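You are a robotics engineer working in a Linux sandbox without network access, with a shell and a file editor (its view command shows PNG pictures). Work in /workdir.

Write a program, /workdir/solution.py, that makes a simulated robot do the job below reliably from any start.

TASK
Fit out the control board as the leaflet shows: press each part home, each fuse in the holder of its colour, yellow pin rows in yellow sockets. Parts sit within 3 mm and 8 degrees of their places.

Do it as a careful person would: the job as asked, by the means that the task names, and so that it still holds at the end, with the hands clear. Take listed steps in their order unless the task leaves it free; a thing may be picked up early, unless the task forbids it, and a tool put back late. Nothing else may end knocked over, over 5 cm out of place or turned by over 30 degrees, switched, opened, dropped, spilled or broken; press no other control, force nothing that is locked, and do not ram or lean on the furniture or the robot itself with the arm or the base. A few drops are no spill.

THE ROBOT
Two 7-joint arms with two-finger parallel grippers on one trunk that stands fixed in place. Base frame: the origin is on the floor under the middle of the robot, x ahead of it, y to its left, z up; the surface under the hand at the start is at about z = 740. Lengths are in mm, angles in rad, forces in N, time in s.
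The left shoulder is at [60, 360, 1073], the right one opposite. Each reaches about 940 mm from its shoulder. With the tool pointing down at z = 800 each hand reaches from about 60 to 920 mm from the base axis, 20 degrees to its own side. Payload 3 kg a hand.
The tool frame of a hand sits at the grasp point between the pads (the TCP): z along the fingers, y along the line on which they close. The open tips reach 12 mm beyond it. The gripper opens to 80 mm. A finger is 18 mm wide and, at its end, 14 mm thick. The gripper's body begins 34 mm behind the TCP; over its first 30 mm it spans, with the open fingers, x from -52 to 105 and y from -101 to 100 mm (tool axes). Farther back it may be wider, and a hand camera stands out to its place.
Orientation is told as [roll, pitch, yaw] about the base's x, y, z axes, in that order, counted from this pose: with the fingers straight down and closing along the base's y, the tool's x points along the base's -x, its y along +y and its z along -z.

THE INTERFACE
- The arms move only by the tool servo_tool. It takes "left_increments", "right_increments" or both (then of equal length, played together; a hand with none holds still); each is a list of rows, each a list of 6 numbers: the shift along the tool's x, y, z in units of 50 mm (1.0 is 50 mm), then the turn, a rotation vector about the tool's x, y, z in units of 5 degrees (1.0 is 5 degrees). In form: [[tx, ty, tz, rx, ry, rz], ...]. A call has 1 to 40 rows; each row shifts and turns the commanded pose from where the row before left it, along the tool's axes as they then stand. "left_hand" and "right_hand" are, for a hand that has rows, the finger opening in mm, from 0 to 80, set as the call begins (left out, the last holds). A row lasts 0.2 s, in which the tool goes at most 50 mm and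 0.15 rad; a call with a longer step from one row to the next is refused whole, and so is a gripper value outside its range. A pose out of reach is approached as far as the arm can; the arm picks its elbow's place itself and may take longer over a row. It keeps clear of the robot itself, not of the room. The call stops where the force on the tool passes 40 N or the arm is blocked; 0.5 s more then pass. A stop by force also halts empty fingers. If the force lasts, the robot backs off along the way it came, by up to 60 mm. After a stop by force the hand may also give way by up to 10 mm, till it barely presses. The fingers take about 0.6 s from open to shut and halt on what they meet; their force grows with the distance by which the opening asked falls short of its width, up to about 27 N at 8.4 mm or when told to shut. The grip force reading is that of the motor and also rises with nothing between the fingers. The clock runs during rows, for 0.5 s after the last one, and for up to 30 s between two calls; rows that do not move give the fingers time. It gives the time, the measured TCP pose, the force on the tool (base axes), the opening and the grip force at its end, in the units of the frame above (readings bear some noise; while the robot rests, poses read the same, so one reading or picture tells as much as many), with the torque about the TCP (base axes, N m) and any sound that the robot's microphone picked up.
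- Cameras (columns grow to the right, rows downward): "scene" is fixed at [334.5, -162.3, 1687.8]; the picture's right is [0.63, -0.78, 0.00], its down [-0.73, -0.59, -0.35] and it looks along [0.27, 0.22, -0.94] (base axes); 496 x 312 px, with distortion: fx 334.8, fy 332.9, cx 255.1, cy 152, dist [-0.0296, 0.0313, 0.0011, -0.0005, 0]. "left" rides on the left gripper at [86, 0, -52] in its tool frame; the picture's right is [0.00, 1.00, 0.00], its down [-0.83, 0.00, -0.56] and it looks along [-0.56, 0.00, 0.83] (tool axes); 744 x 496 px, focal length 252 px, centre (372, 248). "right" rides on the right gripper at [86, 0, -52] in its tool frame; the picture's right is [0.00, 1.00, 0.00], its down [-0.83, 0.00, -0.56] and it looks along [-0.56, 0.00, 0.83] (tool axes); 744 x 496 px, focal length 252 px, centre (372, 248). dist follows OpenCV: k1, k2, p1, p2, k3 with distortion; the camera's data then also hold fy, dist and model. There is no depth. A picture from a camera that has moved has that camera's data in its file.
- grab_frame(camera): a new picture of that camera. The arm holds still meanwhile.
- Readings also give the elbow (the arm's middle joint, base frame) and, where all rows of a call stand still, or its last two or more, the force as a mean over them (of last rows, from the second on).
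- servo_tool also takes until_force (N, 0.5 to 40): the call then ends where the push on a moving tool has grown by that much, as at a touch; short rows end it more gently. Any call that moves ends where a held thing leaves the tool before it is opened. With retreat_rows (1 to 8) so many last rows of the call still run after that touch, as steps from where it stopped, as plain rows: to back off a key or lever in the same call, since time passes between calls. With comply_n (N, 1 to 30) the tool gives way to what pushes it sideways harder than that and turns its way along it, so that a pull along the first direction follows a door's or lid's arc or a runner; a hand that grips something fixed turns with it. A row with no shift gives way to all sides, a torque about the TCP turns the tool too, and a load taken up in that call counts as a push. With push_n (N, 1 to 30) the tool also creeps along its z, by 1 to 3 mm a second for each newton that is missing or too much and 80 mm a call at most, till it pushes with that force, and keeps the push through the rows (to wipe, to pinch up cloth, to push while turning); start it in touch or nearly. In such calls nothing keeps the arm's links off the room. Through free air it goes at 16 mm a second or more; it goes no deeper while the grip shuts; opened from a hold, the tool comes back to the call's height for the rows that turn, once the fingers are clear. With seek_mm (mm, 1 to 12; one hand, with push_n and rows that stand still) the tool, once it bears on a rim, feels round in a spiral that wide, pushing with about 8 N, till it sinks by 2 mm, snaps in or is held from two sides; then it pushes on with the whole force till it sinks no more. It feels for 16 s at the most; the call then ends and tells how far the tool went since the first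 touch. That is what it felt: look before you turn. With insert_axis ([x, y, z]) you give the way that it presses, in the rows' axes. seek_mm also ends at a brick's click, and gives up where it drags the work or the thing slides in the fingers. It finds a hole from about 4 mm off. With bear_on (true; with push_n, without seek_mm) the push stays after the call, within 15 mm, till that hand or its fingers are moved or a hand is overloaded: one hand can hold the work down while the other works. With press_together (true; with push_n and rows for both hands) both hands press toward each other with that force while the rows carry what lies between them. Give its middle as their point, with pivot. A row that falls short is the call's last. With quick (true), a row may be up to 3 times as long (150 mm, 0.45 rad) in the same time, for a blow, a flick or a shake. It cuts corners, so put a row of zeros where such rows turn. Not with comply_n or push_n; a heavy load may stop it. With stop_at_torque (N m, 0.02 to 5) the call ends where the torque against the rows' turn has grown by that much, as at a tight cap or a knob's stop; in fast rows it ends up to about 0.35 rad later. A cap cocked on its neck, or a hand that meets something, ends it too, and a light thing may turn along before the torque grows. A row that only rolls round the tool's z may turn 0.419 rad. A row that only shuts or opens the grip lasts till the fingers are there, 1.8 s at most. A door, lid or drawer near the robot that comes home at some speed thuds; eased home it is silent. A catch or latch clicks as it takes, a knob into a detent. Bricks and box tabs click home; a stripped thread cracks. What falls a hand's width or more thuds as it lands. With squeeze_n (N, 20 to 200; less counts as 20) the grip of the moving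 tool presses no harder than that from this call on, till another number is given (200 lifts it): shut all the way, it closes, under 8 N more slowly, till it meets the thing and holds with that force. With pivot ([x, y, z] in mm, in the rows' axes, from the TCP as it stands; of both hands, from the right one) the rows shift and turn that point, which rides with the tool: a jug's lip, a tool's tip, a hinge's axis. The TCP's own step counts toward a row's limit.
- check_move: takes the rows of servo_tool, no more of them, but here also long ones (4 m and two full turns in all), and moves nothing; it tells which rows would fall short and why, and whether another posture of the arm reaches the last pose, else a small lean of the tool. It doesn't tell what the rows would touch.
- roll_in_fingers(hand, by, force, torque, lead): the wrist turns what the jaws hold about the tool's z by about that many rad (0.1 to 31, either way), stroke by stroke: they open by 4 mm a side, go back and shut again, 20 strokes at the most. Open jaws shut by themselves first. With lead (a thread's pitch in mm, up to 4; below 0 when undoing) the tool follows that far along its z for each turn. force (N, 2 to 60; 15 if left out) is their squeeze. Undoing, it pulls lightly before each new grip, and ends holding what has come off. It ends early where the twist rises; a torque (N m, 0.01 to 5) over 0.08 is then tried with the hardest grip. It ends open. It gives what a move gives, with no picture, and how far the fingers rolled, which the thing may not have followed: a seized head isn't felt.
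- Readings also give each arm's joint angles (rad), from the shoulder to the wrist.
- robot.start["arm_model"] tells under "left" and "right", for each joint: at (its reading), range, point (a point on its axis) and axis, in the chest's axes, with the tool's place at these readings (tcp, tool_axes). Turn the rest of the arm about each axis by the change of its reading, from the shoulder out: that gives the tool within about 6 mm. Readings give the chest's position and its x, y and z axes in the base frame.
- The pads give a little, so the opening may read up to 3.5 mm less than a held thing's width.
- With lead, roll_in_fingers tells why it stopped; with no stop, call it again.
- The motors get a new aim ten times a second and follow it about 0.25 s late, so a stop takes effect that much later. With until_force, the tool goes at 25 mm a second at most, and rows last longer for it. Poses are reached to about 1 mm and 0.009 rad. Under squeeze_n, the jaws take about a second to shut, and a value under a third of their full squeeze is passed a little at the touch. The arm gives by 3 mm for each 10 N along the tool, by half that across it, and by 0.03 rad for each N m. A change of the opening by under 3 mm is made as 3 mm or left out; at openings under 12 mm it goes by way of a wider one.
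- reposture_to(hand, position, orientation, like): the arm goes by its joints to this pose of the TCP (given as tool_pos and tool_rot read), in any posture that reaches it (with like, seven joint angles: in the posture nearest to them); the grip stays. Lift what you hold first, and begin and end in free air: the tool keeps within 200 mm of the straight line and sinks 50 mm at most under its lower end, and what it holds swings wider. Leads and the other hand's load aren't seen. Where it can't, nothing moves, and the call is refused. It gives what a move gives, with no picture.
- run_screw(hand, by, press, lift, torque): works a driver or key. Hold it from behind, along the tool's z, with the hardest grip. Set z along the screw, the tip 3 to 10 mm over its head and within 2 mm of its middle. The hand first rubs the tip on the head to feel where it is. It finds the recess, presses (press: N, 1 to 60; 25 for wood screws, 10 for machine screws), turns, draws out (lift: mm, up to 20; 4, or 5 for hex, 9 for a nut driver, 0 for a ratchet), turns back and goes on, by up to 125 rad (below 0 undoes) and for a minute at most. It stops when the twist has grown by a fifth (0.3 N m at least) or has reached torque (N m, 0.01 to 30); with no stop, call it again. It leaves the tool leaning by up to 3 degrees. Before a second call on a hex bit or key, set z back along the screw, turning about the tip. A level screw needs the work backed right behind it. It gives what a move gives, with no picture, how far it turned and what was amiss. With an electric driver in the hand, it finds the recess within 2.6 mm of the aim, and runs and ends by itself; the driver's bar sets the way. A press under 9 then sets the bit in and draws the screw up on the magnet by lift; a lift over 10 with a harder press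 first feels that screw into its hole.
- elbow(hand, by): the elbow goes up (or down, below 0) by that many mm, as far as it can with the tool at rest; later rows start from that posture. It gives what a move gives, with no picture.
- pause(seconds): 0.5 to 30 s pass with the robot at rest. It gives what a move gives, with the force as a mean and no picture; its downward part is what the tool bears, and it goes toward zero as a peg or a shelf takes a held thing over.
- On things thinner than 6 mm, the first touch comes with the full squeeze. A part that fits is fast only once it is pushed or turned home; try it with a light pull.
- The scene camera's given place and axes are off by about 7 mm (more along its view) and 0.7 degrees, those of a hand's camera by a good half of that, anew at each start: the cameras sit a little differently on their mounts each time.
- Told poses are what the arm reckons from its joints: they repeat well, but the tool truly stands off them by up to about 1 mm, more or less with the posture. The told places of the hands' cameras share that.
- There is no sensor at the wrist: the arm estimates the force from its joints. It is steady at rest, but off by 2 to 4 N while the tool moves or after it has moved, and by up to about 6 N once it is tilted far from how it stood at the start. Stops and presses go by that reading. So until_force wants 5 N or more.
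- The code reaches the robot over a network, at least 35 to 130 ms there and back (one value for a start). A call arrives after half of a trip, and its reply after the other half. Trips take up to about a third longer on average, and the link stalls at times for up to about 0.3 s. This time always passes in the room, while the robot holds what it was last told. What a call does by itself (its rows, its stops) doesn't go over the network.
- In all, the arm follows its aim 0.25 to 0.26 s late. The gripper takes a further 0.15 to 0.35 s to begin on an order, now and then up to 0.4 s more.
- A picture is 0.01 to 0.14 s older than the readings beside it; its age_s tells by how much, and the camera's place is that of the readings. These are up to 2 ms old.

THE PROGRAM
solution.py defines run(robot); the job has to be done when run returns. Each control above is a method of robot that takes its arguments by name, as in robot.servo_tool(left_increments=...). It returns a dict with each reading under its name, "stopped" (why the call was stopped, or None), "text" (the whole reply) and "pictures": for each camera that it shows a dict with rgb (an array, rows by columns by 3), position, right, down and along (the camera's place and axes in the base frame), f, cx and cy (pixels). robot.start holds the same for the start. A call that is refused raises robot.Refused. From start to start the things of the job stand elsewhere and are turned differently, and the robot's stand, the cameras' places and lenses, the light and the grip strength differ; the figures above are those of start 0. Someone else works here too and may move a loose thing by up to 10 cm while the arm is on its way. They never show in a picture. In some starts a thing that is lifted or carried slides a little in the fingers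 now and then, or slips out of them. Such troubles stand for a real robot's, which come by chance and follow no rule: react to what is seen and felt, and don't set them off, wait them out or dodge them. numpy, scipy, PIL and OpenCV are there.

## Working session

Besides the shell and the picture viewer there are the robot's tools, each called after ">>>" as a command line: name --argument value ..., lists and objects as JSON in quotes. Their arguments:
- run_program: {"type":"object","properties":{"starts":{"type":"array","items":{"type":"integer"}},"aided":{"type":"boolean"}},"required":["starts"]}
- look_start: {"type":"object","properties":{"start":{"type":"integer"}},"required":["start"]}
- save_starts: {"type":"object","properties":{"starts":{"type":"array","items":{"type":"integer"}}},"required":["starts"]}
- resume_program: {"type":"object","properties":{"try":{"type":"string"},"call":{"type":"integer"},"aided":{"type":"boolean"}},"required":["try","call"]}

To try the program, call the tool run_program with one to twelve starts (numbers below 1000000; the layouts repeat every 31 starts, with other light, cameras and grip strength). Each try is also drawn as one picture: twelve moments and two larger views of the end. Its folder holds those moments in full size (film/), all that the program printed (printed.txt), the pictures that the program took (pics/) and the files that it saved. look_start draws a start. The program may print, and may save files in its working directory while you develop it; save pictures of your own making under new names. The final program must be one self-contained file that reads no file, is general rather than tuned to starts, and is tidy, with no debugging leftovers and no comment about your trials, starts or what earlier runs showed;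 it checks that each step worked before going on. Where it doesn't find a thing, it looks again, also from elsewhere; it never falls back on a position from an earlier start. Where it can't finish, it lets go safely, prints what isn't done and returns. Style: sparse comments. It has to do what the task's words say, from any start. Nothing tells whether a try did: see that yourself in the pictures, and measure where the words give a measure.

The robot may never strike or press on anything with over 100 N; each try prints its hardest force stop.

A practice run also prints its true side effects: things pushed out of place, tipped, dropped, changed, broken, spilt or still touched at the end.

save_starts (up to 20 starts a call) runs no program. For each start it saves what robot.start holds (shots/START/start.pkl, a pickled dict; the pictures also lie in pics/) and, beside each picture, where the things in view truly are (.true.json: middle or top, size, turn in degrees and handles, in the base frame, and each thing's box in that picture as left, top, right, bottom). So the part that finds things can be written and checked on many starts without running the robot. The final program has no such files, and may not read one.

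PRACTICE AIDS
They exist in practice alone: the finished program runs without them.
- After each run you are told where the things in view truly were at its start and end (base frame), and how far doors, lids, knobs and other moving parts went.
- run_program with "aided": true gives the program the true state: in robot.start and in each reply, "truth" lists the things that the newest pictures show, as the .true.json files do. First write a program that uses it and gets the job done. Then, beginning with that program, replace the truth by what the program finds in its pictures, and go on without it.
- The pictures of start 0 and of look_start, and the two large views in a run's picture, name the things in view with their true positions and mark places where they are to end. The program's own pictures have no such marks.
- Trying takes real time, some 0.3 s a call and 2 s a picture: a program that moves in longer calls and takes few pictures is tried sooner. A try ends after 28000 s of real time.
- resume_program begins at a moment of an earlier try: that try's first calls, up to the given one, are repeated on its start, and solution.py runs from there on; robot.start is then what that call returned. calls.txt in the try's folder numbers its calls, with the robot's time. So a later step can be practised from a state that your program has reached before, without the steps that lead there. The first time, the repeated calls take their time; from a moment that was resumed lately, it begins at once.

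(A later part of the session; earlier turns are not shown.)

```bash
cd /workdir && cat src/45_hands.py src/50_cell.py src/55_calibrate.py src/60_bench.py
```

```text
TOUCH = 6.0


def camera_pose(picture):
    axes = np.transpose([picture["right"], picture["down"], picture["along"]])
    return frame(Rotation.from_matrix(axes).as_matrix(), picture["position"])


class Hand:
    """One arm with its gripper and its camera."""

    def __init__(self, robot, name, readings):
        self.robot, self.name, self.readings = robot, name, readings
        chest = frame(np.transpose(readings["chest axes"]), readings["chest position"])
        self.chain = Chain(readings["arm_model"][name], chest)
        self.side = side = 1 if name == "left" else -1
        arms = (-0.4, 0.8, 1, 1.8, 0, 1), (-0.4, 0.8, 1, 1.8, -1.5, 1.4), (0.3, 0.3, 0, 2.1, 0, 1), (
            0.6, 0.8, -1, 1.8, -1.5, 1.4)
        self.seeds = np.array([(*np.multiply(arm, (side, 1) * 3), roll) for arm in arms for roll in (-2.7, -0.8, 1.1)])
        self.aim, self.held, self.span, self.snapped = self.pose, None, 0, False
        self.mount = inv(self.pose) @ camera_pose(robot.start["pictures"][name])
        self.blur, self.gain = 0.8, np.ones(3)

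    @property
    def pose(self):
        turned = Rotation.from_euler("xyz", self.readings[self.name + "_tool_rot"]).as_matrix()
        return frame(turned, self.readings[self.name + "_tool_pos"]) @ DOWN

    @property
    def joints(self):
        return np.array(self.readings[self.name + "_joint angles"])

    @property
    def width(self):
        return self.readings[self.name + "_gripper_width"]

    @property
    def force(self):
        return np.array(self.readings[self.name + "_contact_force"])

    def call(self, control, **arguments):
        try:
            reply = getattr(self.robot, control)(**arguments)
        except self.robot.Refused as refusal:
            raise NoWay(f"the {self.name} arm refused: {refusal}")
        self.readings.update(reply)
        self.snapped |= any("snap" in line for line in reply["text"].splitlines() if line.startswith("heard"))
        for hand in (self, self.other):
            if hand.held and hand.width < 1.2:
                part, hand.held, self.aim = hand.held, None, self.pose
                raise Lost(part.kind, apply(hand.pose, part.middle))
        return reply["stopped"]

    def play(self, rows, opening=None, **options):
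        if opening is not None:
            options[self.name + "_hand"] = float(opening)
        return self.call("servo_tool", **{self.name + "_increments": np.array(rows, float).tolist()}, **options)

    def slide(self, target, stride=35, **options):
        """Moves the tool straight to a pose; tells why it stopped short, if it did."""
        lag = log(inv(self.pose) @ self.aim) * 0.65
        start = self.pose @ exp(np.r_[np.clip(lag[:3], -0.008, 0.008), np.clip(lag[3:], -1, 1)])
        way = log(inv(start) @ target)
        n = int(min(max(norm(way[3:]) / stride, norm(way[:3]) / 0.12) + 1, 40))
        rows = [np.r_[way[3:] @ exp(way * k / n)[:3, :3] / 50, np.degrees(way[:3]) / 5] / n for k in range(n)]
        stopped = self.play(rows, **options)
        done = (inv(start) @ self.pose)[:3, 3] @ way[3:] / max(way[3:] @ way[3:], 1e-6)
        self.aim = start @ exp(way * done) if stopped else target
        return stopped

    def touch(self, target, early):
        """Moves gently to a pose or a touch; tells by how many mm it fell short. A stop earlier than that is tried again."""
        way = unit((target - self.pose)[:3, 3])
        for force in (TOUCH, TOUCH + 3):
            self.slide(target, until_force=force)
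            short = (target - self.pose)[:3, 3] @ way
            if short < early:
                break
        return short

    def push(self, force):
        """Presses down, leaning in so that the arm's give does not drag the work."""
        inward = unit((self.chain.points[0] - self.pose[:3, 3]) * (1, 1, 0))
        way = unit(0.2 * inward - (0, 0, 1)) @ self.pose[:3, :3]
        self.play([np.zeros(6)] * 6, push_n=force, insert_axis=way.tolist(), comply_n=3)
        self.aim = self.pose

    def move(self, target, **options):
        stopped = self.slide(target, **options)
        if stopped:
            raise Trouble(f"the {self.name} hand was stopped: {stopped}")

    def release(self, play):
        self.held = None
        self.grip(min(self.span + 2 * play, 80))

    def swing(self, target, posture):
        """Moves the tool to a pose by the joints."""
        roll, pitch, yaw = Rotation.from_matrix((target @ DOWN @ turn(y=1e-3))[:3, :3]).as_euler("xyz")
        stopped = self.call("reposture_to", hand=self.name, position=target[:3, 3].tolist(),
                            orientation=[roll, pitch, yaw], like=posture.tolist())
        self.aim = self.pose
        return stopped

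    def grip(self, opening, **options):
        return self.play([np.zeros(6)], opening, **options)

    def body(self, tool, opening=None):
        boxes = PALM + finger_boxes(self.width if opening is None else opening)
        return (boxes + self.held.kind.boxes.at(self.held.pose) if self.held else boxes).at(tool)

    def look(self, picture=None):
        if picture is None:
            self.call("pause", seconds=0.5)
            picture = self.robot.grab_frame(camera=self.name)["pictures"][self.name]
        tool = self.pose
        image = (picture["rgb"] * self.gain).astype(np.float32)
        view = View(image, tool @ self.mount, picture["f"], (picture["cx"], picture["cy"]), self.blur)
        view.tool, view.width = tool, self.width
        view.things = [(shape, tool @ lead) for shape, lead in fingers(self.width)]
        return view

    def facing(self, point, distance, yaw, lean):
        """The tool pose from which the camera looks at a point; lean 0 is straight down."""
        camera = turn(z=yaw) @ turn(y=-lean) @ frame(np.array([[0, 1, 0], [1, 0, 0], [0, 0, -1]]))
        return shift(*point) @ camera @ shift(z=-distance) @ inv(self.mount)


# ---------------------------------------------------------------- getting about

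TABLE = 740.0
SWING_ROOM = 14.0
LUMP = Boxes.spanning((-16, 16, -16, 16, -6, 20))


class Cell:
    """The two hands and all that they have to keep clear of."""

    def __init__(self, robot):
        readings = dict(robot.start)
        self.hands = left, right = [Hand(robot, name, readings) for name in HANDS]
        left.other, right.other = right, left
        self.fixed = Boxes.spanning((200, 1400, -900, 900, 600, TABLE + 170), (790, 1400, -900, 900, 600, TABLE + 290))
        self.loose, self.unknown = [], []

    def scenery(self, without=None):
        return Boxes.joined([self.fixed] + [part.kind.boxes.at(part.pose) for part in self.loose if part is not without]
                            + [LUMP.at(shift(*at)) for at in self.unknown])

    def surroundings(self, hand, without=None):
        other = hand.other
        return self.scenery(without) + other.body(other.pose) + other.chain.links(other.joints)[0]

    @staticmethod
    def room(hand, q, obstacles):
        return (hand.body(hand.chain.forward(q)[0]) + hand.chain.links(q)).gap(obstacles)

    @staticmethod
    def postures(hand, targets, obstacles, near=None):
        """The best posture for each target, and its cost; that is infinite where there is none."""
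        near = hand.joints if near is None else near
        seeds = np.r_[[near], hand.seeds]
        q, found = hand.chain.solve(np.repeat(targets, len(seeds), 0), np.tile(seeds, (len(targets), 1)))
        cost = np.where(found, hand.chain.strain(q) + 0.25 * abs(q - near).max(1) + 0.1 * norm(q - near, axis=1), np.inf)
        if found.any():
            room = hand.chain.links(q[found]).gap(obstacles)
            cost[found] += np.where(room > 8, (30 - room) / 10, np.inf)
        best = cost.reshape(len(targets), -1).argmin(1) + np.arange(len(targets)) * len(seeds)
        return q[best], cost[best]

    def passable(self, hand, a, b, obstacles):
        share = np.linspace(0, 1, int(abs(b - a) @ (45, 45, 35, 35, 16, 16, 8)) + 3)[:, None]
        q = a + (b - a) * share
        path, room = hand.chain.forward(q)[0][:, :3, 3], self.room(hand, q, obstacles)
        stray = norm(path - path[0] - (path[-1] - path[0]) * share, axis=1).max()
        sag = min(path[0, 2], path[-1, 2]) - path[:, 2].min()
        tight = np.minimum(room[0] + 0.1 * norm(path - path[0], axis=1), room[-1] + 0.1 * norm(path - path[-1], axis=1))
        return stray < (90 if hand.held else 160) and sag < 40 and (room > np.minimum(tight - 1.5, SWING_ROOM)).all()

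    def waypoints(self, hand, goal, obstacles):
        line = hand.joints + (goal - hand.joints) * np.array([0, 0.33, 0.67, 1])[:, None]
        tools = hand.chain.forward(line)[0]
        ends = tools[[0, -1], :3, 3]
        targets = [tools @ shift(z=-70)] + [shift(x, y * hand.side, z) @ tools for x, y, z in (
            (0, 0, 50), (-30, 0, 120), (-110, 0, 70), (0, 120, 40), (-100, 160, 140))]
        targets += [[placed(tool, ends[0] + (ends[1] - ends[0]) * k / 3 + (-20, 0, 60)) for k, tool in enumerate(tools)],
                    [placed(tool, (470, 230 * hand.side, TABLE + 240)) for tool in tools]]
        q, found = hand.chain.solve(np.concatenate(targets), np.tile(line, (len(targets), 1)))
        q = np.r_[q[found], line[1:3]]
        return q[self.room(hand, q, obstacles) > SWING_ROOM]

    def travel(self, hand, target, posture=None):
        """Takes a hand through free air to a pose."""
        obstacles = self.surroundings(hand)
        if posture is None:
            (posture,), (cost,) = self.postures(hand, target[None], obstacles)
            if cost == np.inf:
                raise NoWay(f"the {hand.name} hand cannot reach {target[:3, 3].round()}")
        nodes = np.r_[[posture, hand.joints], self.waypoints(hand, posture, obstacles)]
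        times, sound, here = 0.8 + 1.3 * abs(nodes[:, None] - nodes).max(2), set(), 1
        while here:
            before = shortest_path(times, indices=0, return_predecessors=True)[1]
            if before[here] < 0:
                raise NoWay(f"the {hand.name} hand finds no way to {target[:3, 3].round()}")
            a, b = here, before[here]
            while a and ((a, b) in sound or self.passable(hand, nodes[a], nodes[b], obstacles)):
                sound.add((a, b))
                a, b = b, before[b]
            if not a:
                a, b = here, before[here]
                try:
                    stopped = hand.swing(hand.chain.forward(nodes[b])[0][0] if b else target, nodes[b])
                except NoWay:
                    stopped = None
                else:
                    here = b
                if stopped:
                    raise Trouble(f"the {hand.name} hand was stopped: {stopped}")
            times[a, b] = times[b, a] = 0

    def choose(self, hand, targets, costs=0.0, room=SWING_ROOM):
        """Goes to the best of some poses that is free; tells which, or None."""
        targets, obstacles = np.array(targets), self.surroundings(hand)
        costs = np.where(hand.body(targets).gap(obstacles) > room, costs, np.inf)
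        free = np.argsort(costs, kind="stable")[:min(np.isfinite(costs).sum(), 60)]
        if len(free):
            q, effort = self.postures(hand, targets[free], obstacles)
            total = effort + costs[free]
            for k in np.argsort(total)[:min(np.isfinite(total).sum(), 3)]:
                try:
                    self.travel(hand, targets[free[k]], q[k])
                    return free[k]
                except NoWay:
                    pass

    def park(self, hand):
        spot = np.array([420, 340 * hand.side, TABLE + 230])
        if norm(hand.pose[:3, 3] - spot) > 30:
            poses = [shift(*spot) @ turn(z=yaw) @ DOWN for yaw in range(-120, 121, 30)]
            if self.choose(hand, poses, abs(np.arange(-4, 5)) * 0.1) is None:
                raise Trouble(f"the {hand.name} hand cannot get out of the way")

    def clear_away(self, hand, at):
        """Parks a hand if it might be in the way of work at a spot."""
        if (hand.pose[1, 3] - at[1]) * hand.side < 330 or hand.pose[2, 3] < TABLE + 100:
            self.park(hand)


# ---------------------------------------------------------------- the board and the cameras

def board_patches(view, board, marks, step=1):
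    patches = []
    for shape, lead in marks:
        pose = board @ lead
        if view.sees(apply(pose, shape.centre)):
            near = [(s, board @ p) for s, p in marks if p is not lead and norm(p[:3, 3] - lead[:3, 3]) < 42]
            patches.append(Patch(view, shape, apply(pose, shape.verts), 6 * step, step, 4 if step == 1 else 2,
                                 near + view.things, strict=0.05 if step == 1 else 0.5, lead=lead))
    return [patch for patch in patches if not patch.empty]


def finger_patches(view, tool, width, step=1, things=()):
    corners = list(product((0, 19), (-11, 12), (-9, 9)))
    pair = fingers(width)
    return [Patch(view, shape, apply(tool @ lead, corners), 5 * step, step, 4 if step == 1 else 2,
                  [(shape, tool @ pair[1 - k][1]), *things][width > 20:], strict=0.05 if step == 1 else 0.5, lead=lead)
            for k, (shape, lead) in enumerate(pair)]


def whitener(information, degrees, mm):
    """Weights for the error of a pose measured in pictures, which is never below the given floor."""
    spread = 9 * inv(information + stiffness(30, 100)) + inv(stiffness(degrees, mm))
    return np.linalg.cholesky(inv(spread)).T


def chroma(image):
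    red, green, blue = np.moveaxis(image / (image.sum(-1, keepdims=True) + 40), -1, 0)
    return np.dstack([red - green, (red + green) / 2 - blue]).astype(np.float32)


def find_board(views, around, reach, cell):
    """Matches a coloured plan of the board, at any turn, with views laid flat; gives a pose and its score."""
    plan = np.full((126, 176, 3), 40, np.float32)
    plan[8:118, 8:168] = (35, 115, 60)
    for _, prisms, at in SEATS:
        for outline, low, high, paint in prisms:
            if high > low:
                cv2.fillConvexPoly(plan, np.round(np.add(outline, at[:2]) + (87.5, 62.5)).astype(np.int32), PAINT[paint])
    plan = blurred(chroma(cv2.resize(plan, (176 // cell, 126 // cell), interpolation=cv2.INTER_AREA)), 1)
    steps, best = np.arange(-reach - 90, reach + 90, cell), (-1, None)
    maps = [chroma(blurred(view.image, 1)) for view in views]
    for yaw in range(0, 360, 4):
        plane = shift(*around[:2], TABLE - TABLE_TOP + 3) @ turn(z=yaw)
        score = 0
        for view, colours in zip(views, maps):
            flat = np.nan_to_num(view.sample(lattice(plane, steps, steps), colours))
            flat[::2, ::2] += 0.02
            score = score + cv2.dilate(cv2.matchTemplate(flat, plan, cv2.TM_CCOEFF_NORMED), np.ones((len(views),) * 2))
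        _, top, _, (u, v) = cv2.minMaxLoc(score / len(views))
        if top > best[0]:
            best = top, plane @ shift(steps[u] + 88 - cell / 2, steps[v] + 63 - cell / 2, -3)
    return best[::-1]


def fit_board(view, board, marks=MARKS, steps=(3, 2, 1), doubt=(2, 6)):
    """The board's pose as one view shows it, what is known of it, and how well the marks show (0 to 1)."""
    prior = board, stiffness(*doubt)
    for step in steps:
        patches = board_patches(view, board, marks, step)
        if len(patches) < 4:
            return board, np.zeros((6, 6)), 0.0
        board, _, information = fit(patches, board, prior)
    return board, information, float(np.median([patch.gain(board) for patch in patches]))


def sight_fingers(hand, views, starts):
    """Where the fingers stand in the tool's frame, by views that show them at some openings."""
    def patches(tool, step):
        return [patch for view in views for patch in finger_patches(view, tool, view.width, step)]

    for view in views:
        view.pose, view.blur = hand.mount, hand.blur
    prior = np.eye(4), stiffness(0.001, 6)
    tried = [fit(patches(start, 3), start, prior, rounds=5)[0] for start in starts]
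    tool = max(tried, key=lambda tool: sum(patch.gain(tool) for patch in patches(tool, 2)))
    for step in (2, 1):
        tool = fit(patches(tool, step), tool, prior)[0]
    return placed(np.eye(4), tool[:3, 3])


def hand_eye(hand, sightings, board):
    """The camera's mount and the level board that agree with sightings: tool pose, board in the camera, weights."""
    def misfit(x):
        mount, pose = exp(x[:6]) @ hand.mount, board @ exp(x[6:])
        errors = [weights @ log(inv(tool @ mount @ seen) @ pose) for tool, seen, weights in sightings]
        return np.r_[np.ravel(errors), x[:3] / 0.008, x[3:6] / 1.5, pose[2, :2] / 0.0007]

    x = least_squares(misfit, np.zeros(12), loss="soft_l1").x
    return exp(x[:6]) @ hand.mount, board @ exp(x[6:])


def misfit_at(view, board, blur):
    view.blur = blur
    return sum(patch.compare(board, False)[0] for patch in board_patches(view, board, MARKS))


# ---------------------------------------------------------------- getting to know the bench

FLOORS = Boxes.spanning((-900, 900, -420, 700, -200, TABLE_TOP), (-270, 270, -110, 110, -200, KIT_TOP),
                        (-88, 88, -63, 63, -200, 0))
FIXTURES = Boxes.joined(
    [FLOORS, Boxes.spanning(*((x * 78, x * 97, y * 49, y * 73, KIT_TOP, 1.5) for x in (-1, 1) for y in (-1, 1)))]
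    + [Boxes.around(shape).at(lead) for shape, lead in NESTS + MARKS[:len(SEATS)]])
UNCHARTED = Boxes.spanning(*((side * 410, side * 700, -200, 200, TABLE_TOP, TABLE_TOP + 110) for side in (-1, 1)))


def leaflet_boxes(foot, half=215):
    """The room of a leaflet that leans back from a foot line along x."""
    return Boxes.spanning((-half, half, 0, 120, -20, 330)).at(foot @ turn(x=-LEAFLET_LEAN))


LEAFLET_LEAN = 35


def white_balance(view, board):
    """The gains that make the table in front of the kit board grey."""
    table = view.sample(lattice(board @ shift(z=TABLE_TOP), np.arange(-330, 330, 5), np.arange(-260, -140, 5))) + 1
    tint = np.nanmedian((table / table.mean(2, keepdims=True)).reshape(-1, 3), 0)
    return 1 / np.clip(np.nan_to_num(tint, nan=1), 0.8, 1.25)


class Bench(Cell):
    """Finds the board, sets the cameras right and learns what stands around."""

    def __init__(self, robot):
        super().__init__(robot)
        self.robot, self.board, self.seated = robot, None, {}
        self.foot, self.clutter, self.tried = None, None, []

    def set_board(self, board, doubt=0.0):
        self.board = board
        leaflet = leaflet_boxes(board @ shift(0, 130, TABLE_TOP), 330) if self.foot is None else leaflet_boxes(self.foot)
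        clutter = [UNCHARTED.at(board)] + (self.clutter or [])
        seated = [part.kind.boxes.at(self.seat(k)) for k, part in self.seated.items()]
        self.fixed = Boxes.joined([FIXTURES.at(board).grown(doubt), leaflet] + clutter + seated)

    def seat(self, k):
        return self.board @ MARKS[k][1]

    def things(self, without=None):
        known = [(shape, self.board @ lead) for shape, lead in NESTS + MARKS + [(TRAY, np.eye(4))]]
        known += [(part.kind.shape, self.seat(k)) for k, part in self.seated.items()]
        return known + [(part.kind.shape, part.pose) for part in self.loose if part is not without]

    def glance(self, hand, point, distance, yaw, lean):
        """Looks at a point from about there; None if the hand cannot get near such a pose."""
        changes = np.array(list(product((0, 15, 35, 70), (0, -25, 25, -55, 55), (0, -10, 12, 26, 40))))
        poses = [hand.facing(point, distance + d, yaw + y, lean + tip) for d, y, tip in changes]
        if self.choose(hand, poses, abs(changes) @ (0.04, 0.04, 0.06)) is not None:
            return hand.look()

    def locate_board(self, views):
        for attempt, hand in enumerate(self.hands * 3):
            board, score = find_board(views, (640, 0), 280, 3)
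            if score > 0.35:
                return self.set_board(board, 15)
            self.park(hand.other)
            view = self.glance(hand, (620, hand.side * 60 * attempt, TABLE), 380, 0, 25)
            views = [view] if view else views
        raise Trouble("the board is not to be seen")

    def calibrate(self, hand):
        """Sets a hand's camera by its fingers and by the board; gives the board's pose as this arm finds it."""
        hand.grip(46)
        views = [self.glance(hand, apply(self.board, (-150 * hand.side, -250, TABLE_TOP)), 210, 0, 5) or hand.look()]
        hand.grip(14)
        views.append(hand.look())
        hand.gain = white_balance(views[0], self.board)
        starts = [shift(a / 2, b, a * 0.87) for a, b in product((-5, 0, 5), (-4, 0, 4))]
        hand.mount = inv(sight_fingers(hand, views, starts)) @ hand.mount
        hand.grip(0)
        sightings, board, side = [], self.board, hand.side
        for distance, yaw, lean in ((190, 0, 10), (150, -55 * side, 28), (140, 0, 34), (145, 0, 5), (150, 60, 26),
                                    (150, 110, 22), (170, 30, 18), (170, -30, 18), (210, 0, 25)):
            view = self.glance(hand, board[:3, 3], distance, yaw, lean) if len(sightings) < 6 else None
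            if view is None:
                continue
            seen, information, gain = fit_board(view, board) if sightings else (board, None, 0)
            if gain < 0.08:
                seen, information, gain = fit_board(view, find_board([view], board[:3, 3], 50, 2)[0])
            if gain > 0.08:
                if len(sightings) == 1:
                    hand.blur = min((0.35, 0.5, 0.7, 0.9, 1.2, 1.5), key=lambda blur: misfit_at(view, seen, blur))
                sightings.append((view.tool, inv(view.pose) @ seen, whitener(information, 0.1, 0.3)))
                board = seen if len(sightings) == 1 else board
                self.set_board(board, 3)
        if len(sightings) < 3:
            raise Trouble(f"the {hand.name} camera does not make out the board")
        hand.mount, board = hand_eye(hand, sightings, board)
        return board

    def prepare(self):
        self.locate_board([hand.look(self.robot.start["pictures"][hand.name]) for hand in self.hands])
        boards = []
        for hand in self.hands:
            self.park(hand.other)
            boards.append(self.calibrate(hand))
        self.set_board(level(between(*boards, 0.5)))

    def sweep(self, hand):
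        """Views of the half of the bench on this hand's side."""
        self.park(hand.other)
        hand.grip(0)
        spots = (40, -90, -20, 8), (160, -90, 20, 8), (280, -80, -10, 8), (280, 100, 25, 22), (170, 110, -25, 22), (
            50, 120, 20, 22)
        views = [self.glance(hand, apply(self.board, (-x * hand.side, y, KIT_TOP)), 185, -yaw * hand.side, lean)
                 for x, y, yaw, lean in spots]
        return [view for view in views if view]
```

```bash
cd /workdir && cat src/62_grasps.py src/65_parts.py
```

```text
# ---------------------------------------------------------------- ways to hold a part

class Grasps:
    """Tool poses in a part's frame, each with the width held, the fingers' play on opening, and a cost."""

    def __init__(self, pose, width, cost, play=2.0):
        self.pose, self.width = pose, width
        self.cost, self.play = cost + 0 * width, play + 0 * width

    @staticmethod
    def of(hand):
        """The grasp in which a hand has its part."""
        return Grasps(inv(hand.held.pose)[None], np.array([hand.span]), 0)

    def __getitem__(self, index):
        return Grasps(self.pose[index], self.width[index], self.cost[index], self.play[index])

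    def __len__(self):
        return len(self.width)

    def __add__(self, other):
        return Grasps(*(np.concatenate([getattr(self, key), getattr(other, key)]) for key in ("pose", "width", "cost", "play")))

    def dearer(self, cost):
        """The same grasps at an added cost, without those that it rules out."""
        return Grasps(self.pose, self.width, self.cost + cost, self.play)[np.isfinite(self.cost + cost)]

    def moved(self, before, after=np.eye(4)):
        return Grasps(before @ self.pose @ after, self.width, self.cost, self.play)

    def fingers(self, play=None):
        return finger_boxes(self.width, self.width + 2 * (self.play if play is None else play), swept=True).at(self.pose)

    def bearings(self):
        """Numbers the different orientations; gives the cheapest grasp of each and every grasp's number."""
        order = np.argsort(self.cost)
        keys = np.round(self.pose[order, :3, :3].reshape(-1, 9) * 50 + 0.123).astype(int)
        _, first, number = np.unique(keys, axis=0, return_index=True, return_inverse=True)
        return order[first], number.ravel()[np.argsort(order)]


def face_grasps(shape, axis, cell=0.6):
    """The grasps that close on a part's body along its x (0) or y (1), from all round that axis."""
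    u, z = (grid.ravel() for grid in np.meshgrid(np.arange(-21 + cell / 2, 21, cell), np.arange(-12 + cell / 2, 24, cell)))
    low, high = shape.low[:, :, None], shape.high[:, :, None]
    inside = (low[:, 1 - axis] < u) & (u < high[:, 1 - axis]) & (low[:, 2] < z) & (z < high[:, 2])
    far, near = np.where(inside, high[:, axis], -99).max(0), np.where(inside, low[:, axis], 99).min(0)
    points = np.c_[u * axis, u * (1 - axis), z][far > near]
    far, near = far[far > near], near[far > near]
    side, depth = (grid.reshape(-1, 1) for grid in np.meshgrid(np.arange(-14, 15, 2), np.arange(-22, 9, 1.0)))
    found = None
    for angle in range(0, 360, 15):
        tool = shift(*shape.centre) @ turn(z=90 * (1 - axis)) @ turn(y=angle)
        across, _, along = apply(inv(tool), points).T
        across, along = abs(across - side), along - depth
        lane = (across < PAD_HALF + 1) & (along < PAD_TIP + 1)
        outer, inner = np.where(lane, far, -99).max(1, keepdims=True), np.where(lane, near, 99).min(1, keepdims=True)
        touch = (across < PAD_HALF - 0.5) & (along > PAD_ROOT) & (along < PAD_TIP - 0.5)
        touch = (touch & (far > outer - 0.7) & (near < inner + 0.7) & (points[:, 2] > 0)).astype(float)
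        count = touch.sum(1) + 1e-6
        middle = touch @ points / count[:, None]
        spread = np.sqrt(np.maximum(touch @ (points ** 2).sum(1) / count - (middle ** 2).sum(1), 1e-6))
        lopsided = abs(middle[:, 1 - axis])
        cost = 6 / spread + 25 / (count * cell ** 2) + 0.12 * lopsided + 0.002 * (side ** 2)[:, 0]
        poses = np.tile(tool, (len(side), 1, 1))
        poses[:, :3, 3] += side * tool[:3, 0] + depth * tool[:3, 2] + (outer + inner) / 2 * np.eye(3)[axis]
        some = Grasps(poses, (outer - inner)[:, 0], cost)[cost < 8]
        found = found + some if found else some
    return found


def rough_grasps(kind, pose):
    """Grasps from above at any turn, in the base frame; they serve to carry a part, not to place it."""
    boxes = kind.boxes.at(pose)
    cube = np.array(list(product(np.linspace(-1, 1, 9), repeat=3)))
    points = np.concatenate([apply(middle, cube * size[:3]) for middle, size in zip(boxes.poses, boxes.sizes)])
    side, depth = (grid.reshape(-1, 1) for grid in np.meshgrid(np.arange(-9, 10, 3), np.arange(-18, 3, 1.0)))
    found = kind.grasps[:0]
    for yaw, lean in product(range(0, 180, 15), (0, -15, 15, -30, 30)):
        tool = shift(*apply(pose, kind.weight)) @ turn(z=yaw) @ DOWN @ turn(y=lean)
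        x, y, z = apply(inv(tool), points).T
        inside = np.minimum(PAD_HALF - abs(x - side), PAD_TIP - z + depth)
        ends, spots = [], []
        for sign in (1, -1):
            ends.append(np.where(inside > -1, sign * y, -99).max(1, keepdims=True))
            touch = (inside > 1.2) & (z - depth > PAD_ROOT) & (sign * y > ends[-1] - 1.5)
            spots.append(touch @ np.c_[x, z] / np.where(touch.any(1), touch.sum(1), np.nan)[:, None])
        width = (ends[0] + ends[1])[:, 0]
        cost = 2 + 10 * norm(spots[0] - spots[1], axis=1) / width + 0.12 * norm(spots[0] + spots[1], axis=1)
        cost += 0.1 * abs(side[:, 0]) + 0.15 * np.maximum(-6 - depth[:, 0], 0)
        poses = np.tile(tool, (len(side), 1, 1))
        poses[:, :3, 3] += np.c_[side, (ends[0] - ends[1]) / 2, depth] @ tool[:3, :3].T
        found += Grasps(poses, width, cost)[(width > 3) & (cost < 14)]
    return found


def with_room(grasps, obstacles, both_ways=True):
    """Those of some grasps, given in the base frame, that leave the hand room; the fingers get the play that suits."""
    grasps = grasps[grasps.pose[:, 2, 2] < -0.6]
    gap = grasps.fingers(1.5).gap(obstacles, 3)
    grasps = grasps.dearer(np.where(gap > 0.1, 0.8 / np.maximum(gap, 0.6), np.inf))
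    plays, raised = np.array([1.5, 2.5, 3.5, 5.0]), grasps.moved(shift(z=3))
    slack = np.array([np.minimum(raised.fingers(play).gap(obstacles, 5) * 1.3 + 0.3, play) for play in plays])
    grasps.play = plays[slack.argmax(0)]
    grasps = grasps.dearer(3 / np.maximum(slack.max(0), 0.1) + 2.5 * (1 + grasps.pose[:, 2, 2]))
    if both_ways:
        grasps += grasps.moved(np.eye(4), turn(z=180))
    gap = np.minimum(*(PALM.at(grasps.pose @ shift(z=-back)).gap(obstacles, 20) for back in (0, STANDOFF)))
    return grasps.dearer(np.where(gap > 5, 6 / np.maximum(gap, 5), np.inf))


def couples(giving, taking, count=6):
    """The best pairs of grasps by which two hands can hold a part at once, as indices and costs."""
    i, j = np.nonzero(giving.pose[:, :3, 2] @ taking.pose[:, :3, 2].T < 0.06)
    (ones, one), (others, other) = giving.bearings(), taking.bearings()
    sort = one[i] * len(others) + other[j]
    sorts, index = np.unique(sort, return_inverse=True)
    a, b = giving[ones[sorts // len(others)]], taking[others[sorts % len(others)]]
    roomy = (PALM.at(a.pose @ shift(z=-8)).gap(PALM.at(b.pose @ shift(z=-8)), 8) > -2)[index]
    i, j, sort = i[roomy], j[roomy], sort[roomy]
    cost, found = giving.cost[i] + taking.cost[j], {}
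    order = np.argsort(cost)[np.unique(np.geomspace(2000, len(cost) + 2000, 20000).astype(int)[1:-1]) - 2000] if len(i) else i
    for batch in np.array_split(order, len(order) // 1000 + 1) if len(order) else ():
        if len(found) >= count and sorted(pair[0] for pair in found.values())[count - 1] < cost[batch[0]] + 1.5:
            break
        a, b = giving[i[batch]], taking[j[batch]]
        near = a.fingers(2).gap(b.fingers(3), 4)
        batch, a, b, near = batch[near > 0.7], a[near > 0.7], b[near > 0.7], near[near > 0.7]
        far = np.minimum(PALM.at(a.pose).gap(PALM.at(b.pose) + b.fingers(3), 15), PALM.at(b.pose).gap(a.fingers(2), 15))
        for k, total in zip(batch[far > 4], (cost[batch] + 5 / near + 16 / np.maximum(far, 4))[far > 4]):
            found[sort[k]] = min(found.get(sort[k], (np.inf,)), (total, i[k], j[k]))
    return sorted(found.values())[:count]


# ---------------------------------------------------------------- finding the parts

PLAN_X, PLAN_Y = np.arange(-440, 440, 1.5), np.arange(-330, 240, 1.5)


def floor_under(points):
    """Height of the table or the kit board under points, in the board's frame."""
    return np.where((abs(points[..., 0]) < 270) & (abs(points[..., 1]) < 110), KIT_TOP, TABLE_TOP)


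HUES = {"red": (-25, 12), "green": (95, 165), "blue": (205, 243), "purple": (243, 300)}
TELLTALES = {"driver": "blue", "blue fuse": "blue", "red fuse": "red", "display": "red", "radio": "purple",
             "plug": "green", "relay": "any"}


def hues_of(image):
    hue, saturation, light = np.moveaxis(cv2.cvtColor(image, cv2.COLOR_RGB2HSV), 2, 0)
    strong = (saturation > 0.27) & (saturation * light > 12)
    return {name: strong & ((hue - low) % 360 < high - low) for name, (low, high) in HUES.items()}


def telltales(view, board, known):
    """Maps of a picture, by hue, and for anything off-colour or sharp-edged; known things are left out."""
    def over(z, x, y, middle=0):
        return (abs(view.ground(board @ shift(0, middle, z))) < (x, y)).all(2)

    image, tray = blurred(view.image, 0.9), over(0, 98, 74) | over(KIT_TOP, 98, 74)
    wood = over(KIT_TOP, 267, 107)
    lines = (over(KIT_TOP, 273, 113) | over(TABLE_TOP, 273, 113)) & ~wood | over(KIT_TOP, 34, 8, -95)
    plain = ~(view.covered(known, 4) | lines | tray)
    light = np.log(image + 25)
    edges = np.hypot(cv2.Sobel(light, -1, 1, 0), cv2.Sobel(light, -1, 0, 1)).max(2)
    edges = cv2.morphologyEx(np.clip(edges * 2 - 0.7, 0, 1) * plain, cv2.MORPH_CLOSE, np.ones((7, 7)))
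    colour = np.clip(strangeness(image, np.where(plain, wood, 0.5)) / (5 + 0.08 * image.mean(2)) - 0.5, 0, 1)
    layers = dict(hues_of(image), any=np.maximum(edges * 0.7, colour))
    blank = np.where(view.covered(view.things, 5), np.nan, ~(view.covered(known[len(NESTS):], 4) | tray))
    return {name: (layer * blank).astype(np.float32) for name, layer in layers.items()}


def evidence(views, board, known):
    """The telltale maps of many views merged into plans of the bench, and the plans' grid."""
    plan = lattice(np.eye(4), PLAN_X, PLAN_Y)
    plan[..., 2] = floor_under(plan) + 6
    points, totals, weights = apply(board, plan), dict.fromkeys([*HUES, "any"], 0), 0.1
    for view in views:
        flat = {name: view.sample(points, layer) for name, layer in telltales(view, board, known).items()}
        weight = (200 / norm(points - view.pose[:3, 3], axis=2)) ** 5 * np.isfinite(flat["any"])
        totals, weights = {name: totals[name] + np.nan_to_num(flat[name]) * weight for name in flat}, weights + weight
    return {name: (total / weights).astype(np.float32) for name, total in totals.items()}, plan


def thickest(signs, plan, start, radius):
    """Climbs from a spot to the middle of the evidence round it; gives that and the area of evidence there."""
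    for _ in range(8):
        weight = signs * (norm(plan[..., :2] - start[:2], axis=2) < radius)
        start = (np.tensordot(weight, plan, 2) + 1e-3 * start) / (weight.sum() + 1e-3)
    return start, weight.sum() * (plan[0, 1, 0] - plan[0, 0, 0]) ** 2


class Kind:
    """A sort of part, with the ways in which it can lie on a flat top."""

    def __init__(self, name):
        self.name, self.shape = name, Shape(PARTS[name])
        self.boxes = Boxes.around(self.shape)
        self.twins = [np.eye(4), turn(z=180)] if "fuse" in name else [np.eye(4)]
        low, high = self.shape.low, self.shape.high
        self.weight = np.average((low + high) / 2, 0, (high - low).prod(1))
        self.pins, self.top = -low[:, 2].min(), high[:, 2].max()
        self.hue, self.outline = TELLTALES[name], Shape(merged(PARTS[name]))
        planes, downs = ConvexHull(self.shape.verts).equations, []
        for plane in planes:
            down = plane[:3]
            foot = self.weight - down * (down @ self.weight + plane[3])
            fresh = all(apply(twin, down) @ other < 0.995 for other in downs for twin in self.twins)
            if fresh and (planes @ np.r_[foot, 1]).max() < 0.3:
                downs.append(down)
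        self.rests = [align(down, (0, 0, -1)) for down in downs]

    @cached_property
    def grasps(self):
        return face_grasps(self.shape, 0) + face_grasps(self.shape, 1)

    def lying(self, turned, at, floor):
        pose = shift(*at) @ turned @ shift(*-self.shape.centre)
        return shift(z=floor - apply(pose, self.shape.verts)[:, 2].min()) @ pose

    def differ(self, a, b):
        centre = shift(*self.shape.centre)
        return min((apart(a @ twin @ centre, b @ centre) for twin in self.twins), key=lambda d: d[1])

    def alike(self, a, b, degrees=10):
        return norm(apply(a - b, self.shape.centre)) < degrees / 3 and any(
            ((a @ twin)[:3, :3] * b[:3, :3]).sum() > 1 + 2 * np.cos(np.radians(degrees)) for twin in self.twins)


KINDS = {name: Kind(name) for name in PARTS}


class Part:
    """A part as last seen; its pose is in the base frame, or in the tool's while it is held."""

    def __init__(self, kind, pose, gain=0.0):
        self.kind, self.pose, self.gain = kind, pose, gain

    @property
    def middle(self):
        return apply(self.pose, self.kind.shape.centre)


def settled(part, board):
    """The part laid exactly on the table or the kit board, if it was seen to lie about so."""
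    kind, up = part.kind, part.pose[2, :3]
    floor = board[2, 3] + floor_under(apply(inv(board) @ part.pose, kind.weight))
    rest = max(((rest @ twin)[2, :3] for rest in kind.rests for twin in kind.twins), key=lambda rest: rest @ up)
    pose = kind.lying(frame(part.pose[:3, :3]) @ align(rest, up), part.middle, floor)
    mm, degrees = kind.differ(pose, part.pose)
    flat = mm < 2.5 and degrees < 8 and kind.boxes.at(pose).gap(FLOORS.at(board)) > -1
    return Part(kind, pose, part.gain) if flat else part


def held_still(kind, pose, degrees, mm):
    """A prior on a pose, its spreads given in the base's axes about the part's middle."""
    link = carry(shift(*kind.shape.centre) @ frame(pose[:3, :3].T))
    return pose, link.T @ stiffness(degrees, mm) @ link


def part_patches(kind, views, things, points, step, border=2):
    patches = [Patch(view, kind.shape, points, border, step, 3 if step == 1 else 2, things + view.things, plain=1,
                     strict=0.3 if step == 1 else 1) for view in views]
    return [patch for patch in patches if not patch.empty]


def bare_misfit(patches):
    return max(sum(patch.compare(None, False)[0] for patch in patches), 1)


def recognise(guesses, views, things, oddness):
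    """Fits guesses (kind, prior) to views of a spot, ever finer; gives the best as parts, the best first.

    oddness tells for a kind and its poses by how many mm these float or sink into the bench."""
    best = [(0, kind, prior[0], prior) for kind, prior in guesses]
    for step, count, slack, rounds, keep in ((2, 2, 0.7, 10, 5), (1, 3, 0.4, 10, 3)):
        fitted, window = [], np.concatenate([apply(pose, kind.outline.verts) for _, kind, pose, _ in best])
        for kind in dict.fromkeys(guess[1] for guess in best):
            patches = part_patches(kind, views[:count], things, window, step, 5)
            fits = [(*fit(patches, pose, prior, slack, rounds)[:2], prior) for _, sort, pose, prior in best if sort is kind]
            bare, odd = bare_misfit(patches), oddness(kind, np.array([pose for pose, _, _ in fits]))
            odd = np.maximum(odd - 2 * slack - 0.5, 0) * 0.03
            fitted += [(1 - cost / bare - fine, kind, pose, prior) for (pose, cost, prior), fine in zip(fits, odd)]
        best = []
        for gain, kind, pose, prior in sorted(fitted, key=lambda guess: -guess[0]):
            if len(best) < keep and not any(sort is kind and kind.alike(pose, other) for _, sort, other, _ in best):
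                best.append((gain, kind, pose, prior))
    return [Part(kind, pose, gain) for gain, kind, pose, _ in best]


def refine(part, views, things, prior, slack=0.4, steps=(2, 1)):
    """The part as some views show it, starting from the pose of the prior."""
    pose = prior[0]
    for step in steps:
        patches = part_patches(part.kind, views, things, apply(pose, part.kind.shape.verts), step, 4 + 4 * step)
        pose = fit(patches, pose, prior, slack)[0]
    return Part(part.kind, pose, 1 - fit(patches, pose, (pose, stiffness(0.01, 0.01)), slack, 3)[1] / bare_misfit(patches))


def right_way_round(part, views, things):
    """The part or its half turn, whichever the views favour, and by what share of the misfit."""
    kind = part.kind
    patches = part_patches(kind, views, things, apply(part.pose, kind.shape.verts), 1, 6)
    poses = part.pose, part.pose @ turn(z=180)
    costs = [fit(patches, pose, held_still(kind, pose, 1, 0.4), 0.3, 5)[1] for pose in poses]
    return Part(kind, poses[np.argmin(costs)], part.gain), abs(costs[0] - costs[1]) / max(min(costs), 1)


def crispness(part, views, things):
    """By what share the misfit grows, at the least, when the part is drawn 2 mm aside."""
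    patches = part_patches(part.kind, views, things, apply(part.pose, part.kind.shape.verts), 1, 8)
    here, *aside = (sum(patch.compare(shift(*move) @ part.pose, False)[0] for patch in patches)
                    for move in ((0, 0), (2, 0), (-2, 0), (0, 2), (0, -2)))
    return min(aside) / max(here, 1) - 1


def plain_to_see(part, views, things):
    return part.gain > 0.2 and part.kind.hue != "any" or part.gain > 0.02 and crispness(part, views, things) > 0.08


def all_turns(count):
    """Orientations spread evenly."""
    k = np.arange(count) + 0.5
    near, far = np.sqrt(k / count), np.sqrt(1 - k / count)
    a, b = 2 * np.pi * k / np.sqrt(2), 2 * np.pi * k / 1.533751168755204
    turns = Rotation.from_quat(np.c_[near * np.sin(a), near * np.cos(a), far * np.sin(b), far * np.cos(b)])
    return np.array([frame(rot) for rot in turns.as_matrix()])


def grain(dx, dy):
    """Edges as two channels that do not tell light-to-dark from dark-to-light; strong ones count alike."""
    return np.stack([dx * dx - dy * dy, 2 * dx * dy], -1) / (dx * dx + dy * dy + 1)[..., None]


def flat_signs(view, kind, grid, wooden, things):
    """For a view laid flat: how well each spot suits a part's own hue, brass and greys, and its edges."""
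    image = blurred(view.image, 0.9)
    image[view.covered(things, 1)] = np.nan
    flat = view.sample(grid, image)
    seen = cv2.erode(np.isfinite(flat[..., 0]).astype(np.float32), np.ones((3, 3)))
    flat = np.nan_to_num(flat) + 1
    hues, warmth = hues_of(flat), (flat @ WARM) / (flat @ GREY + 25) / (WOOD @ WARM)
    coloured = np.any(list(hues.values()), 0)
    light = np.log(flat + 20) * 2.2
    edges = grain(cv2.Sobel(light, -1, 1, 0), cv2.Sobel(light, -1, 0, 1)).mean(2)
    own = 1.6 * hues.get(kind.hue, coloured) - 0.6
    brass = (1 - wooden) * (np.clip(warmth * 2 - 0.6, 0, 1) - 0.3) - 0.5 * coloured
    greys = wooden * (np.clip(1.6 - warmth * 2, 0, 1) - 0.6) - 0.7 * coloured
    return (np.dstack([own, brass, greys, 3 * blurred(edges, 1)]) * seen[..., None]).astype(np.float32)


def flat_models(kind, poses, eye, at, half):
    """What flat_signs would like to see of a part at each of many poses, 1 mm to the pixel."""
    shape, size = kind.outline, 2 * half + 1
    sheets = np.zeros((len(poses), size, size), np.uint8)
    rays = poses[:, None, :3, 3] + shape.verts @ poses[:, :3, :3].transpose(0, 2, 1) - eye
    corners = (eye + rays * (at[2] - eye[2]) / rays[..., 2:] - at)[..., :2] + half
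    tints, labels = np.unique(shape.tints, return_inverse=True)
    for sheet, uv, seen in zip(sheets, np.round(corners * 16).astype(np.int32), inv(poses)[:, :3] @ np.r_[eye, 1]):
        for k in shape.order(seen):
            cv2.fillConvexPoly(sheet, uv[shape.faces[k]], int(labels[k]) + 1, cv2.LINE_8, 4)
    sheets = sheets.reshape(-1, size)
    paints = COLOURS[tints // 6].astype(np.float32)
    own = np.any(list(hues_of(paints[None]).values()), 0)[0]
    brass = ~own & (paints @ WARM > 30)
    sorts = np.r_[np.zeros((1, 3)), np.c_[own, brass, ~own & ~brass]].astype(np.float32)
    shades = blurred(np.r_[np.zeros((1, 4)), np.c_[sorts[1:, 0] + 1, paints.mean(1) / 100, np.cos(tints), np.sin(tints)]].astype(np.float32)[sheets], 0.6)
    edges = grain(*(cv2.Sobel(shades, -1, *order) for order in ((1, 0), (0, 1)))).mean(2)
    return np.dstack([sorts[sheets], edges]).reshape(len(poses), -1)


def shortlist(kind, views, things, board, at, reach=14, keep=20):
    """The poses near a spot, lying flat or leaning, that correlate best with two views; each with a prior."""
    spot, half = apply(inv(board), at), int(kind.shape.radius * 1.15) + 2
    floors = np.unique(floor_under(spot + np.array(list(product((-20, 20), (-20, 20), (0,)))))) + board[2, 3]
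    at = np.r_[at[:2], floors.mean() + 8]
    flat = [kind.lying(turn(z=yaw) @ rest, at, floor) for floor in floors for rest in kind.rests for yaw in range(0, 360, 10)]
    leaning = all_turns(1000)
    leaning = [kind.lying(turned, at, min(floors[0] + 2, at[2] - 4)) for turned in leaning]
    poses, steps, score = np.array(flat + leaning), np.arange(-half - reach, half + reach + 1.0), 0
    grid = lattice(shift(*at), steps, steps)
    for view in views[:2]:
        eye = view.pose[:3, 3]
        under = apply(inv(board), eye + (grid - eye) * (board[2, 3] + KIT_TOP - eye[2]) / (at[2] - eye[2]))
        signs = flat_signs(view, kind, grid, floor_under(under) > TABLE_TOP, things + view.things)
        windows = np.lib.stride_tricks.sliding_window_view(signs, (2 * half + 1, 2 * half + 1, 5))
        match = (flat_models(kind, poses, eye, at, half) @ windows.reshape((2 * reach + 1) ** 2, -1).T)
        match = match.reshape(len(poses), 2 * reach + 1, -1)
        match[len(flat):] = 0.97 * maximum_filter(match[len(flat):], (1, 3, 3))
        score = score + match
    score, guesses = score.reshape(len(poses), -1), []
    for k in np.argsort(-score.max(1))[:300]:
        pose = shift(*np.array(divmod(score[k].argmax(), 2 * reach + 1))[::-1] - reach) @ poses[k]
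        lies, same = k < len(flat), [prior[0] for lay, prior in guesses if lay == (k < len(flat))]
        if len(same) < keep // 2 and not any(kind.alike(pose, other, 22) for other in same):
            guesses.append((lies, held_still(kind, pose, *(((0.7, 0.7, 15), (4, 4, 0.25)) if lies else (15, 4)))))
    return [(kind, prior) for _, prior in guesses]


def best_views(views, at):
    """The views that show a spot, the nearest first."""
    def shows(view):
        u, v = view.project(at).astype(int)
        return view.sees(at, 28) and not view.covered(view.things, 14)[v, u]

    return sorted(filter(shows, views), key=lambda view: norm(view.pose[:3, 3] - at))


def kit_piece(board, at):
    """The bit of the kit board near a spot."""
    x, y, _ = apply(inv(board), at)
    (x0, x1), (y0, y1) = np.clip((x - 65, x + 65), -270, 270), np.clip((y - 65, y + 65), -110, 110)
    if x0 == x1 or y0 == y1:
        return []
    return [(Shape([block((x0 + x1) / 2, (y0 + y1) / 2, x1 - x0, y1 - y0, TABLE_TOP, KIT_TOP - 0.3, "wood")]), board)]


def find_leaflet(signs):
    """The foot of the leaflet in the board's frame: the longest line in a plan of evidence that has clear table before it."""
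    best, step = (0, None), PLAN_X[1] - PLAN_X[0]
    for yaw in np.arange(-20, 20.1, 0.5):
        along = lattice(turn(z=yaw), PLAN_X, np.arange(60, 260, step))
        cells = ((along[..., :2] - (PLAN_X[0], PLAN_Y[0])) / step).astype(np.float32)
        turned = cv2.remap(signs, cells[..., 0], cells[..., 1], cv2.INTER_LINEAR)
        line = cv2.blur(turned[6:] - turned[:-6], (int(420 / step), 3), borderType=cv2.BORDER_CONSTANT)
        _, top, _, (u, v) = cv2.minMaxLoc(line)
        if top > best[0]:
            best = top, shift(*along[v + 6, u, :2], TABLE_TOP) @ turn(z=yaw) @ shift(y=2)
    return best[1] if best[0] > 0.3 else None


def find_heaps(signs):
    """Where the plan shows things much larger than a part, and the room to leave them, in the board's frame."""
    solid = cv2.morphologyEx((signs > 0.4).astype(np.uint8), cv2.MORPH_OPEN, np.ones((9, 9)))
    _, labels, stats, _ = cv2.connectedComponentsWithStats(solid)
    cut = (stats[:, 0] == 0) | (stats[:, 0] + stats[:, 2] == len(PLAN_X))
    large, spans = np.flatnonzero(stats[:, 4] > np.where(cut, 80, 1800))[1:], []
    for u, v, wide, deep, _ in stats[large]:
        x0, x1 = PLAN_X[u] - 250 * (u == 0), PLAN_X[u + wide - 1] + 250 * (u + wide == len(PLAN_X))
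        y0, y1 = PLAN_Y[v], PLAN_Y[v + deep - 1]
        spans += [(x0 + 10, x1 - 10, y0, y1, TABLE_TOP, TABLE_TOP + 30)]
        spans += [(x0 + 60, x1 - 60, y0 - 20, y1 + 20, TABLE_TOP, TABLE_TOP + 140)] * int(x1 - x0 > 150)
    return cv2.dilate(np.isin(labels, large).astype(np.uint8), np.ones((17, 17))) > 0, spans


def peaks(signs, plan, least, radius=13):
    """Spots where the evidence is thickest, the strongest first."""
    signs, spots = blurred(signs, 4), []
    while signs.max() > least and len(spots) < 12:
        v, u = np.unravel_index(signs.argmax(), signs.shape)
        spots.append(plan[v, u])
        cv2.circle(signs, (int(u), int(v)), radius, 0, -1)
    return spots
```

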